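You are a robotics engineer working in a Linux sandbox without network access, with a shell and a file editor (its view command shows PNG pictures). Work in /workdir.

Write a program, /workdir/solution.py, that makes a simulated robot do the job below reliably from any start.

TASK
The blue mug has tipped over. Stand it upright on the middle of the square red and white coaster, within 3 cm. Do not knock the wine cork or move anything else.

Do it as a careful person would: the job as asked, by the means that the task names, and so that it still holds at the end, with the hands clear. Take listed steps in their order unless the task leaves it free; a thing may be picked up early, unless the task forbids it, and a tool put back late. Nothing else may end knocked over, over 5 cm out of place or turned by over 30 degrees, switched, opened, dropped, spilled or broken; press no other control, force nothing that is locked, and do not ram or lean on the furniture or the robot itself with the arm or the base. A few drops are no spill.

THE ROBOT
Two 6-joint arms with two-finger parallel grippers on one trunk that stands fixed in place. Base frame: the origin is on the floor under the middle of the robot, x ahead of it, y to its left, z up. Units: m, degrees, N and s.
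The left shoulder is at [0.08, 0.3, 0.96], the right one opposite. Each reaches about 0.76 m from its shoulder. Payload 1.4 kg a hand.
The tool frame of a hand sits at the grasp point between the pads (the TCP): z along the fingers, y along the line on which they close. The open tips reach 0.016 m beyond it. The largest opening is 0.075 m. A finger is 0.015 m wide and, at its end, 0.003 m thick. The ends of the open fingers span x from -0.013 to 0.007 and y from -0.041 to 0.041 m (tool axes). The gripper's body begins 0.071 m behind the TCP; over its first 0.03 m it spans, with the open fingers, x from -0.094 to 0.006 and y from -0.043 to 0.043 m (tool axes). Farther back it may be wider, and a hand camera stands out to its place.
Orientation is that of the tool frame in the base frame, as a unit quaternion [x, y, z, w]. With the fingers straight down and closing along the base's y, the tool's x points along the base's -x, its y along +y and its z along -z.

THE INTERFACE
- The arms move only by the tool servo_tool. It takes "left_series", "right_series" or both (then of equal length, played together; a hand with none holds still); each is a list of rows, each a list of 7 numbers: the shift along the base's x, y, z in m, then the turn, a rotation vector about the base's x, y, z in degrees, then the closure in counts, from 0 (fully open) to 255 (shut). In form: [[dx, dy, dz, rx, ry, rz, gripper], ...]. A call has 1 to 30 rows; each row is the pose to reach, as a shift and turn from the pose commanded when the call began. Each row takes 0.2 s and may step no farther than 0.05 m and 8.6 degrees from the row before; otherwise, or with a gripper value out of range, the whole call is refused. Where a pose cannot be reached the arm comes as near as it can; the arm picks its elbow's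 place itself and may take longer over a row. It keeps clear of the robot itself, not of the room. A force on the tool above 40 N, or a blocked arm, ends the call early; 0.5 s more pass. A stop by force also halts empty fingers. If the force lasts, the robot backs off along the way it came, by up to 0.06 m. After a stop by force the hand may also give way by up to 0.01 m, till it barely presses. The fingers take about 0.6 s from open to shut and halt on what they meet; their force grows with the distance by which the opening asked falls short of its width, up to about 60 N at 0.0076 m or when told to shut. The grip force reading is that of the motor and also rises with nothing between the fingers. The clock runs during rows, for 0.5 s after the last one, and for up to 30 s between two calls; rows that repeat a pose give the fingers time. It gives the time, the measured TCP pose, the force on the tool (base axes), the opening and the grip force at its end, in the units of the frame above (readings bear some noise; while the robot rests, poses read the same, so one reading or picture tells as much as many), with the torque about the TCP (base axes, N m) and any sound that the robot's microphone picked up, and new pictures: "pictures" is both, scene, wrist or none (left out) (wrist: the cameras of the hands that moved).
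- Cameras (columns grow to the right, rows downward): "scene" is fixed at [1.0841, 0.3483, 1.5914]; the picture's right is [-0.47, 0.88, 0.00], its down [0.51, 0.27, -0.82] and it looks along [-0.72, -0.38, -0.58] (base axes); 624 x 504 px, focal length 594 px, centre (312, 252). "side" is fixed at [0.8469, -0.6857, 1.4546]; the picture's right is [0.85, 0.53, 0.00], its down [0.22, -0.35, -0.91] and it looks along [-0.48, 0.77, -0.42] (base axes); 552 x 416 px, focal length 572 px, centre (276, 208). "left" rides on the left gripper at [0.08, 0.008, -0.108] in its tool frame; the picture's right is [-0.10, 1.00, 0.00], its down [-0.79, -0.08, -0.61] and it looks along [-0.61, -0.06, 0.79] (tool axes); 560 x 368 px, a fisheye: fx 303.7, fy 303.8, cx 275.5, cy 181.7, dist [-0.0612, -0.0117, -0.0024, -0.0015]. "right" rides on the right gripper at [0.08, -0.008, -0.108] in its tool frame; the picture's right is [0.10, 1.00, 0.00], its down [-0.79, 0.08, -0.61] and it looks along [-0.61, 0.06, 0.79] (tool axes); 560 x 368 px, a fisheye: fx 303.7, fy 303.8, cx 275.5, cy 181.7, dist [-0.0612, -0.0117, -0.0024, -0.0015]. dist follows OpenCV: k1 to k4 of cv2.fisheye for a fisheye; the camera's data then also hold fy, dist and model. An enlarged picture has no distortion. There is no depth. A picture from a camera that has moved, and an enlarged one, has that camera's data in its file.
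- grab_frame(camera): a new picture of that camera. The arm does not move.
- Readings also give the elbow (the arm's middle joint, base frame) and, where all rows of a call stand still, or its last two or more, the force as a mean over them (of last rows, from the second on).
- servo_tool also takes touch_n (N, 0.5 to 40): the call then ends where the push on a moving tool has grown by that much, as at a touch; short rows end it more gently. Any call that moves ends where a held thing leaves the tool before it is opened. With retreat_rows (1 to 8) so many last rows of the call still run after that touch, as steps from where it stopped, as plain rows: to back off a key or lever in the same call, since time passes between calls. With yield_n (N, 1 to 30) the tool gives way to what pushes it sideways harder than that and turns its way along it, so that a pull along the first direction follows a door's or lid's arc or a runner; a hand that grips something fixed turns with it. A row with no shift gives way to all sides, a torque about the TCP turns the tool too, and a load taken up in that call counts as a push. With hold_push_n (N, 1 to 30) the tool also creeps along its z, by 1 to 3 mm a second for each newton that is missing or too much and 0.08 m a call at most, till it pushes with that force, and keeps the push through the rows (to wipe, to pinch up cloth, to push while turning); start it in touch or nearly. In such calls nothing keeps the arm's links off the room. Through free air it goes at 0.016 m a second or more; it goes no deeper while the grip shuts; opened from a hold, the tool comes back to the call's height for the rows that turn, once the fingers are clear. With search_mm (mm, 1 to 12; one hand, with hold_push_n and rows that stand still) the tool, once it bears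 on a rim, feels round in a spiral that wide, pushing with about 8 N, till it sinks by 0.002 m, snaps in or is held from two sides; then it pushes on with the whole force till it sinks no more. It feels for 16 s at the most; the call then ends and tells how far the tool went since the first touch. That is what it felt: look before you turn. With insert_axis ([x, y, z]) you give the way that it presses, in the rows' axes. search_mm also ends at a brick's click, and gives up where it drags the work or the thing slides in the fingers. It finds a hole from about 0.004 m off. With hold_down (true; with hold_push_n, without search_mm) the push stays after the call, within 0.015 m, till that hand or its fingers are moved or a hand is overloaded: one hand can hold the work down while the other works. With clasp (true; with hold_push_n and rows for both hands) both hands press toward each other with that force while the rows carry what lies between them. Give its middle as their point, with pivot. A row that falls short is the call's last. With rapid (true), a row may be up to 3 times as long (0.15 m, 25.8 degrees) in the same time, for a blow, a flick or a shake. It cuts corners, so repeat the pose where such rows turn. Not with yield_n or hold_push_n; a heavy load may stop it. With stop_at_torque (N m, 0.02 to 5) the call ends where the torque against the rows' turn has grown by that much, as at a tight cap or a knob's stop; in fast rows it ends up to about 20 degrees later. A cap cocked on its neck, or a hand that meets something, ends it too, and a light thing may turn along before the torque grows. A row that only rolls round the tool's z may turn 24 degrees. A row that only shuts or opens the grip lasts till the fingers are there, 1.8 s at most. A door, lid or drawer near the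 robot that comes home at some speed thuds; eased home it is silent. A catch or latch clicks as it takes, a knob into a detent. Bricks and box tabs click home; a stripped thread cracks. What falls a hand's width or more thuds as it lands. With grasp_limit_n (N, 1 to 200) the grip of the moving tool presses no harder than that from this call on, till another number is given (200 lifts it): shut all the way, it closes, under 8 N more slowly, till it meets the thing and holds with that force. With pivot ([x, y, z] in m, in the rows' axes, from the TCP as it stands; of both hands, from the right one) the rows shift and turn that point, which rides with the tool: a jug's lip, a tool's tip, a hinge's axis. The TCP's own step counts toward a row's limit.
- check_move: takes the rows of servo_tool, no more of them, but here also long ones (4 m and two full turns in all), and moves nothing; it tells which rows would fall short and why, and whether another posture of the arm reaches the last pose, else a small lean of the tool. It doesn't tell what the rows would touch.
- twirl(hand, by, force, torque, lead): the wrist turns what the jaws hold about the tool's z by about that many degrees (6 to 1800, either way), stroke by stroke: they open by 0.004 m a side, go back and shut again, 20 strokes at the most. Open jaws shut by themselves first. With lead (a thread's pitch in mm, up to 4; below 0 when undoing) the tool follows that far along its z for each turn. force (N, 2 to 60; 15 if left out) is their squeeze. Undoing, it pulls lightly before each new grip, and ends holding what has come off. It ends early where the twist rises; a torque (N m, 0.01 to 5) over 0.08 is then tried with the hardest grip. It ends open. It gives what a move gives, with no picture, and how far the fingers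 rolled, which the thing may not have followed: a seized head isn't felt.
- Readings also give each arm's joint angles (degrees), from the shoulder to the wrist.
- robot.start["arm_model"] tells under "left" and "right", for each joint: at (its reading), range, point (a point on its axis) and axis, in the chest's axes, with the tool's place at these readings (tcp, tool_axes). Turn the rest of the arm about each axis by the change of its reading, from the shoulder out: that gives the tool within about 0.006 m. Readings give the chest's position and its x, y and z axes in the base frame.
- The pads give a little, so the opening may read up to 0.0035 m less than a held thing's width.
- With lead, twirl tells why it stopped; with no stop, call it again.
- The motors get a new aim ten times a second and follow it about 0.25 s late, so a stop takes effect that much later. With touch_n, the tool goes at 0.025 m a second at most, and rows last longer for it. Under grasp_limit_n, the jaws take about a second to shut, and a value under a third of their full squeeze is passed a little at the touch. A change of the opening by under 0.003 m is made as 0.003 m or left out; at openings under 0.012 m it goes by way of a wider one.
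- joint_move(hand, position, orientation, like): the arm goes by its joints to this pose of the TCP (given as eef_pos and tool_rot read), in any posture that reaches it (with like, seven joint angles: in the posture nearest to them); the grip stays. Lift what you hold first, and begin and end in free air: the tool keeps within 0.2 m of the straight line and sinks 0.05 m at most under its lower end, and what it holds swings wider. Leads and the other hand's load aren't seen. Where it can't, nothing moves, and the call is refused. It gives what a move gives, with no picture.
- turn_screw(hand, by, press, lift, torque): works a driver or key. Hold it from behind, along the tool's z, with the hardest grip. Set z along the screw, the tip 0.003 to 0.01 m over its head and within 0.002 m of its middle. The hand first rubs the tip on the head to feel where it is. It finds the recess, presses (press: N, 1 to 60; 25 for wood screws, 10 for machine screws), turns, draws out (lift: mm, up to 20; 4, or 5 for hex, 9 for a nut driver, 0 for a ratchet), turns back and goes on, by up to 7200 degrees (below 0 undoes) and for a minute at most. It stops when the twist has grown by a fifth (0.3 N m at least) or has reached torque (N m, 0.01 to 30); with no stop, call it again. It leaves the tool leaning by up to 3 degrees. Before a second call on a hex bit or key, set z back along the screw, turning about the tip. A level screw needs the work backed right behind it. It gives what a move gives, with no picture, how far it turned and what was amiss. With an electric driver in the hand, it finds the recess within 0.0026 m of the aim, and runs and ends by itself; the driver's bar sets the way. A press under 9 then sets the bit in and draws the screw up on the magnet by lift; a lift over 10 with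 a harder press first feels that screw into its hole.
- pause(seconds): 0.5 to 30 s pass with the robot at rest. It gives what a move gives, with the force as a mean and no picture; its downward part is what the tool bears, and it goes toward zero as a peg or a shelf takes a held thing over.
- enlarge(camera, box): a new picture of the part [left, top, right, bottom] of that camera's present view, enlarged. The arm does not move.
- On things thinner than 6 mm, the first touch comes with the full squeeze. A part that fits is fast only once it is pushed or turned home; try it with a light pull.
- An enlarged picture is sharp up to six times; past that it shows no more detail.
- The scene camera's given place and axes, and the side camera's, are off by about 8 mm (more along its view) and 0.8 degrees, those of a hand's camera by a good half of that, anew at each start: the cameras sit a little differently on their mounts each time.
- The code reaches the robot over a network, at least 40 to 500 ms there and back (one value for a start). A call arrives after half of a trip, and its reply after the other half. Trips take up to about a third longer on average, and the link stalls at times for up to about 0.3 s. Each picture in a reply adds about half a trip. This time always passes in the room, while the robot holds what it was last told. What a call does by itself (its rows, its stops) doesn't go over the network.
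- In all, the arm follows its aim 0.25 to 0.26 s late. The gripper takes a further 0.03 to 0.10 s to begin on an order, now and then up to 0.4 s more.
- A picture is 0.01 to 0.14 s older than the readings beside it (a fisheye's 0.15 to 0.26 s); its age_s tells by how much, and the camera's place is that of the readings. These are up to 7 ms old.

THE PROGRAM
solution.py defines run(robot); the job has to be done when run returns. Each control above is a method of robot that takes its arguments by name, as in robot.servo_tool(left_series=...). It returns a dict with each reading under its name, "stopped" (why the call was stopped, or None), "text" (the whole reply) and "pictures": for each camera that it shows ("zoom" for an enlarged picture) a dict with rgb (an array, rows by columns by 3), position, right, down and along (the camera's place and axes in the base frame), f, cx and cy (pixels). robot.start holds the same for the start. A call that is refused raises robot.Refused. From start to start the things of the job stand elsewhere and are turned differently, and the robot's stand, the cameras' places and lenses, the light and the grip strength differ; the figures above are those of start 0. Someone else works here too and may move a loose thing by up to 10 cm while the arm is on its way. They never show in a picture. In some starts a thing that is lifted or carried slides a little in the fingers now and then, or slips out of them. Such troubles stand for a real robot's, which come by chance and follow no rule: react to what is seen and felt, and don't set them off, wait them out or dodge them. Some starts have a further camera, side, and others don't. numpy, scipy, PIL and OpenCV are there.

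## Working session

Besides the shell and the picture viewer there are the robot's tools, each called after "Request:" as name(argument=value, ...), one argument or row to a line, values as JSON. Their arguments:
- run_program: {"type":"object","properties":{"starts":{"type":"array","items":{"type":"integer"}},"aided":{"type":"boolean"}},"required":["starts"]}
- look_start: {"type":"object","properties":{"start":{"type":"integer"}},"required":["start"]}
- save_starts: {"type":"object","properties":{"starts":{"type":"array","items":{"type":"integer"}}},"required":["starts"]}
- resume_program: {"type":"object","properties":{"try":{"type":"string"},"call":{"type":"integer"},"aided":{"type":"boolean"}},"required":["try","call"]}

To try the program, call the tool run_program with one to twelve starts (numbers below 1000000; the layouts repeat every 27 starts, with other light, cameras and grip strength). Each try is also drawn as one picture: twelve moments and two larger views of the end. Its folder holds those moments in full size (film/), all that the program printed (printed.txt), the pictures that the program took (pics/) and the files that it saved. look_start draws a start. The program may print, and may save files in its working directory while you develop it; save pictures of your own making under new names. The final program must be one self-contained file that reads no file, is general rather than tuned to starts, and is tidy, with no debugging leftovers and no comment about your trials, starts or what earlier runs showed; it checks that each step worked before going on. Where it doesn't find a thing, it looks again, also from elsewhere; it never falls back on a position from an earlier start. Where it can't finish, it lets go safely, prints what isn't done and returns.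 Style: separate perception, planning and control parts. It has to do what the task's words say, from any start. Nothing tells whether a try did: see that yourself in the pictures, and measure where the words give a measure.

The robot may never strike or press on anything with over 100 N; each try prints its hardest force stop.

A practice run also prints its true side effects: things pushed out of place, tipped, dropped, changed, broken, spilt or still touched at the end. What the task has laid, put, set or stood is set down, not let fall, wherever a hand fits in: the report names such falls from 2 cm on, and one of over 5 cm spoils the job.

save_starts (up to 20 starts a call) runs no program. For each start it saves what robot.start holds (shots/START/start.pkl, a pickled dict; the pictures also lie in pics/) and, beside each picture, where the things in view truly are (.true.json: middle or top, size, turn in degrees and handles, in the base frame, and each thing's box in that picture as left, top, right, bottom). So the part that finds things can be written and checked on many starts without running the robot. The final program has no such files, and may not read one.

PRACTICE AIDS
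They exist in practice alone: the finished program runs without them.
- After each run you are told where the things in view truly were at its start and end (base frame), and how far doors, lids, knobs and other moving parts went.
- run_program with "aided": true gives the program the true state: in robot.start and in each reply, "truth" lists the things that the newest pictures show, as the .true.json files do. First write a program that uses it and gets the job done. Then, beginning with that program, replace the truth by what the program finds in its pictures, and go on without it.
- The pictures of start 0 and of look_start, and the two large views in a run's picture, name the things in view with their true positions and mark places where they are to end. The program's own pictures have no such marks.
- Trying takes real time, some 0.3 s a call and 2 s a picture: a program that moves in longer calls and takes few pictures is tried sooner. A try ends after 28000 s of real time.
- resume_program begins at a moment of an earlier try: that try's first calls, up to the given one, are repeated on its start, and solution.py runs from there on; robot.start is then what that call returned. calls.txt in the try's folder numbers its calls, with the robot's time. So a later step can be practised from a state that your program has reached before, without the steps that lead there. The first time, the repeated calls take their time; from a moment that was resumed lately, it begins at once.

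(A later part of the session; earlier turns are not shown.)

View /workdir/v/s1.png

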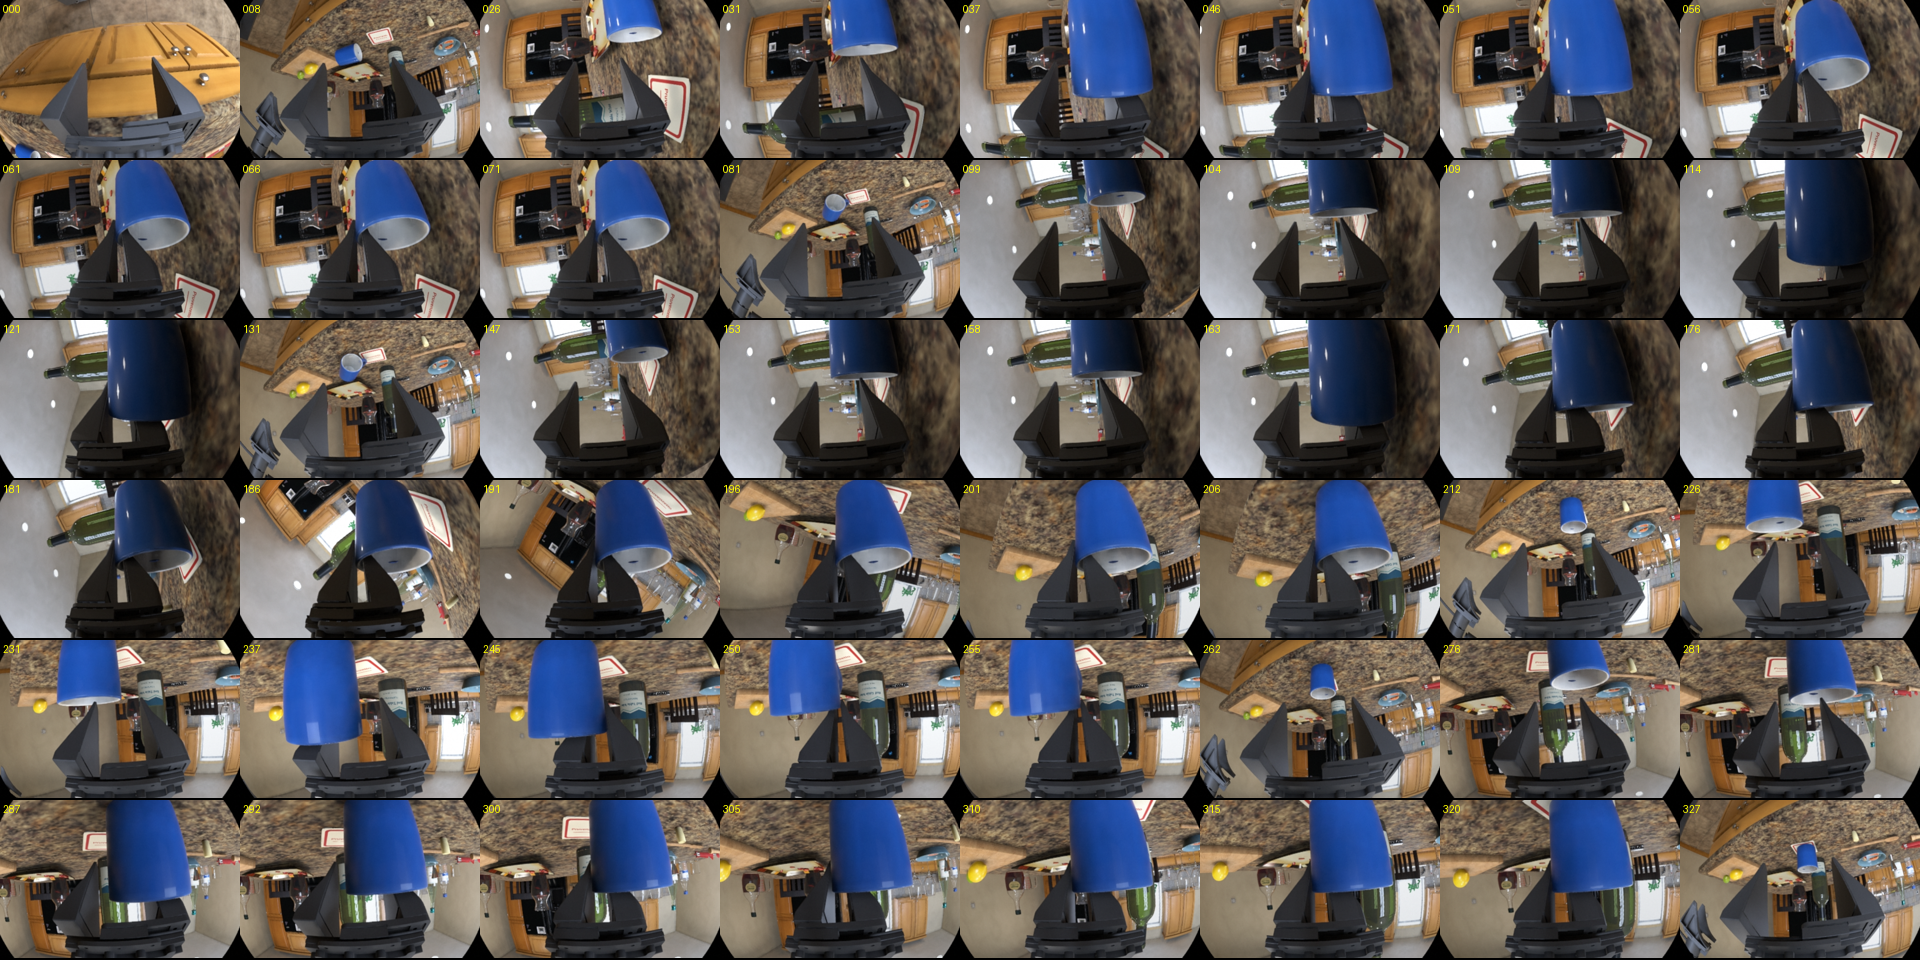

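View /workdir/runs/042_start604084/film.png

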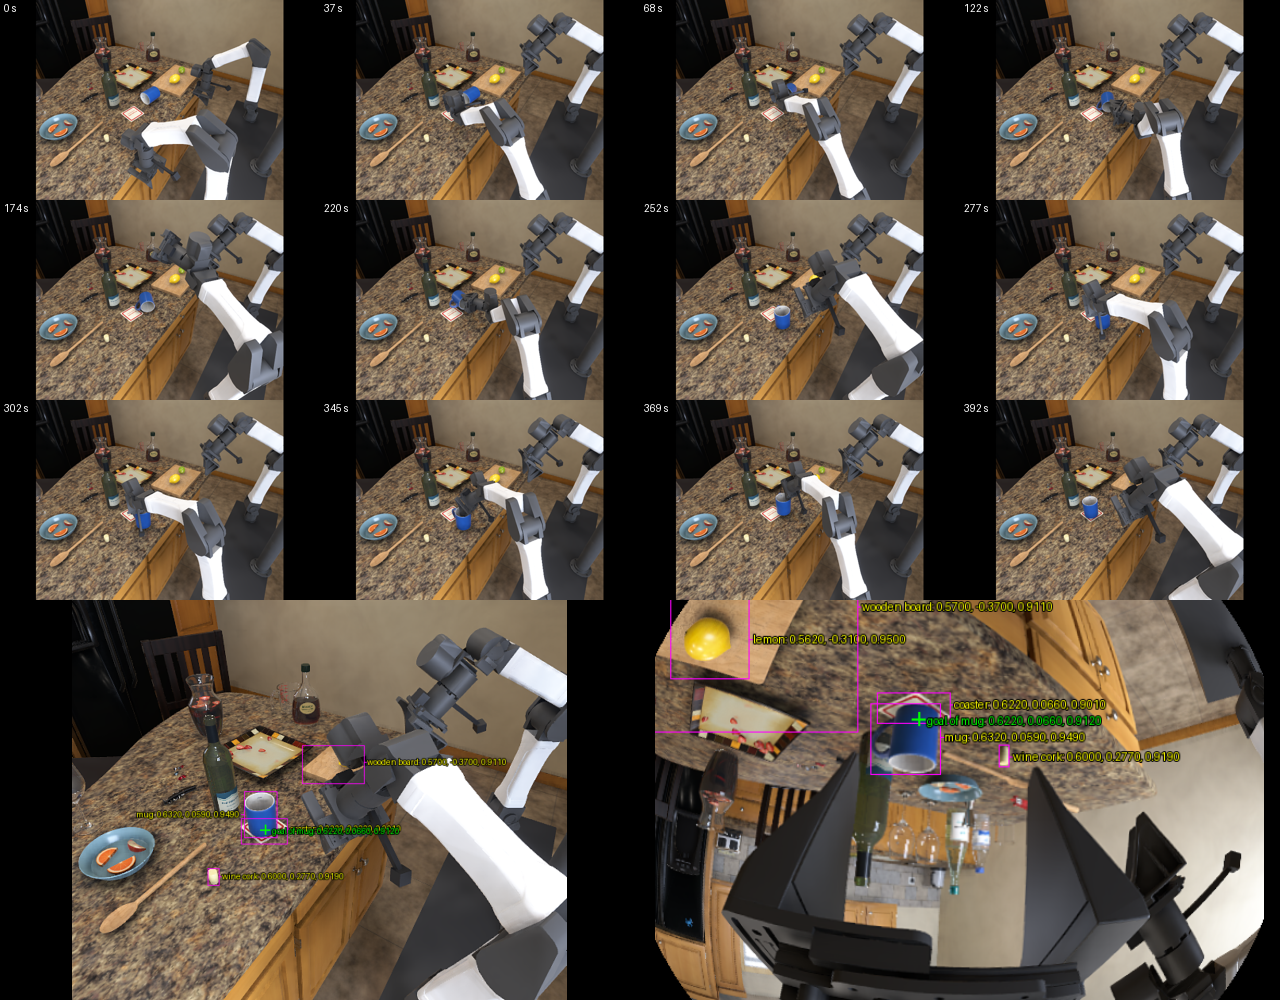

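View /workdir/v/s2.png

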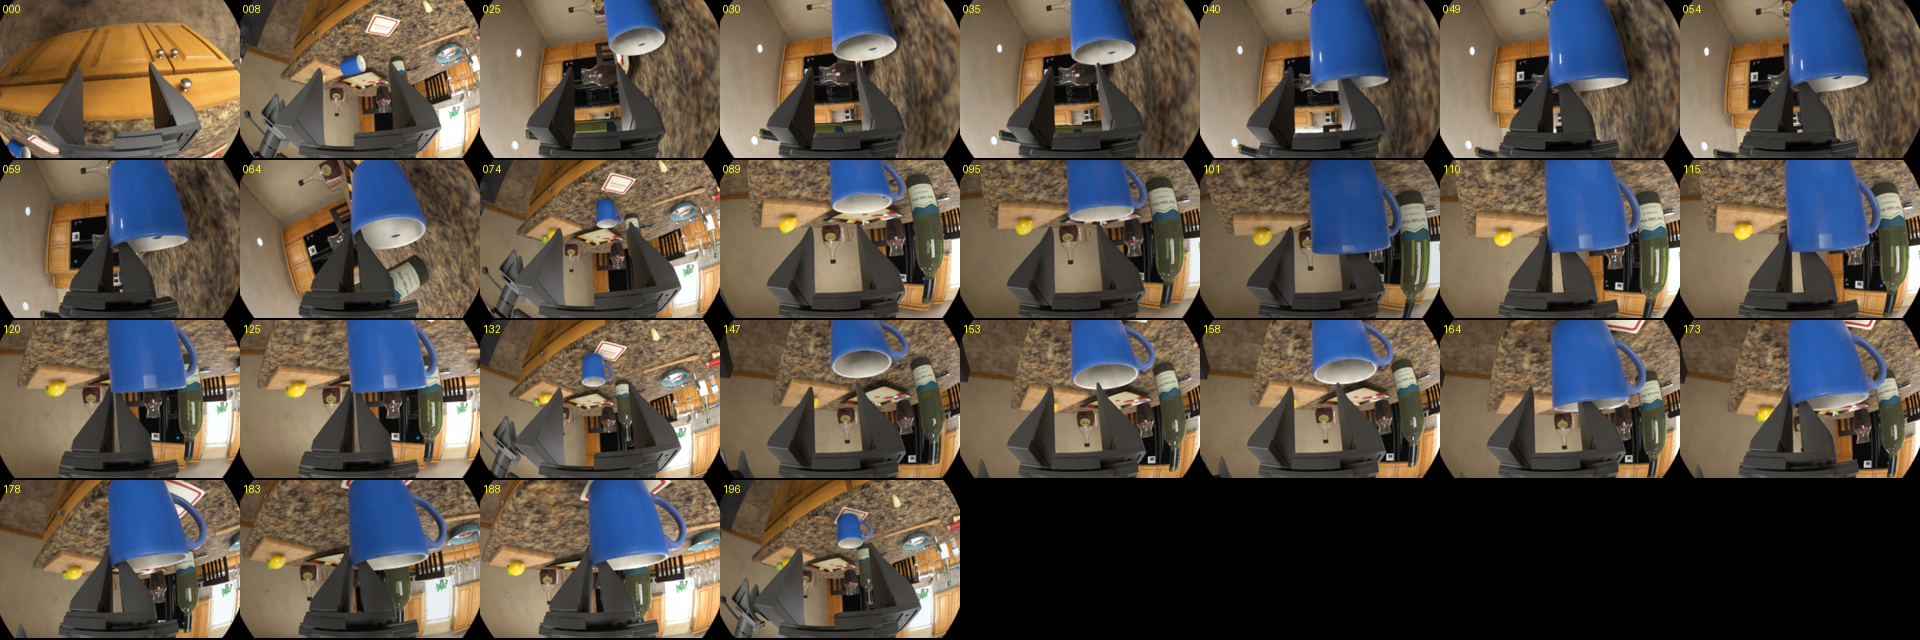

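View /workdir/v/s3.png

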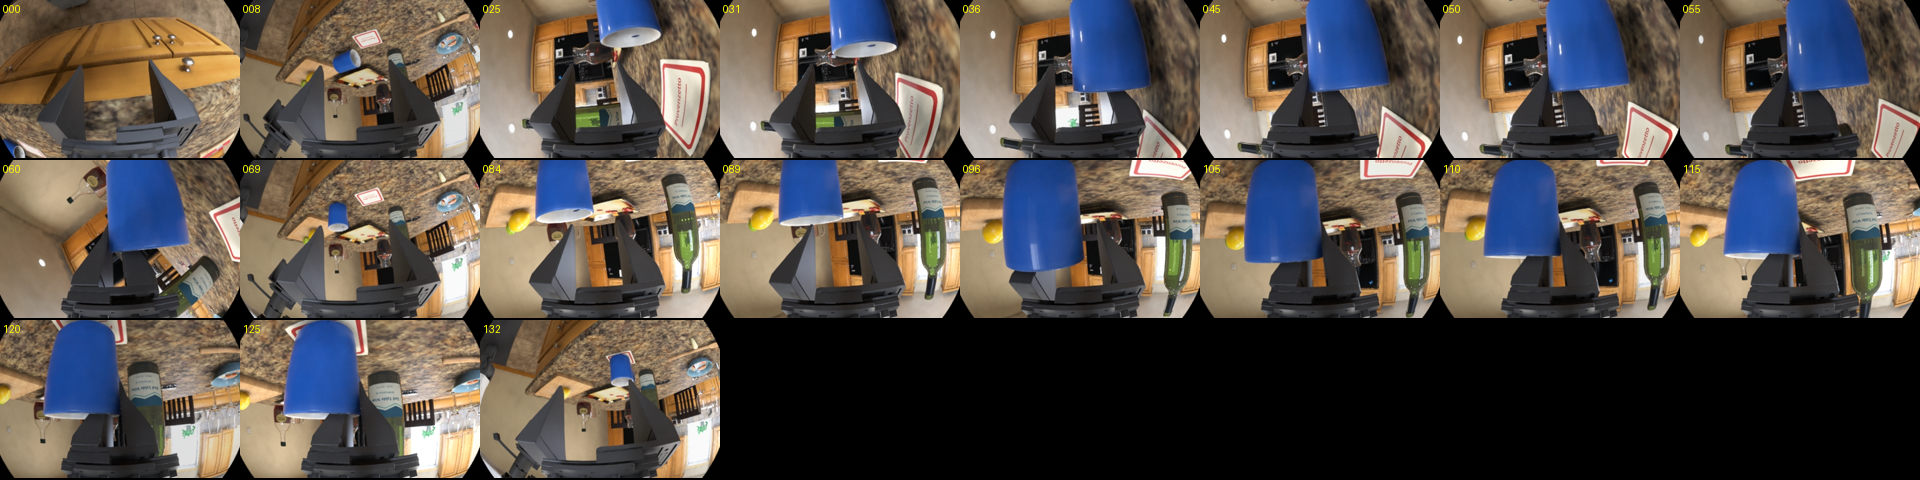

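```bash
cd /workdir && ls runs/042_start604084; python3 - <<'EOF'
import glob,os
# tries of the final file: number of surveys (all cameras in a row incl. both hands, left before right) and side camera presence
n=0;multi=[];noside=[]
for d in sorted(glob.glob('runs/03[89]_start*')+glob.glob('runs/04[0-2]_start*')):
    n+=1
    calls=len(open(d+'/calls.txt').readlines())
    if not os.path.exists(d+'/pics/000_side.png'):noside.append(d)
    if calls>115:multi.append((d.split('start')[1],calls))
print(n,multi,'without side camera:',noside)
EOF
grep -n -i -E "start [0-9]|trial|debug|open\(|pickle|truth|import " solution.py; awk 'length>110' solution.py | wc -l; python3 -c "import ast;ast.parse(open('solution.py').read());print('parses')"
```

```text
calls.txt
film
film.png
pics
printed.txt
solution.py
60 [('299987', 155), ('211537', 129), ('810207', 138), ('830124', 244), ('743327', 178), ('146458', 122), ('235002', 185), ('604084', 314)] without side camera: []
8:from contextlib import suppress
9:from copy import copy
10:from dataclasses import dataclass
11:from itertools import combinations, product
13:import cv2
14:import numpy as np
15:from scipy.optimize import least_squares
16:from scipy.spatial.transform import Rotation
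0
parses
```

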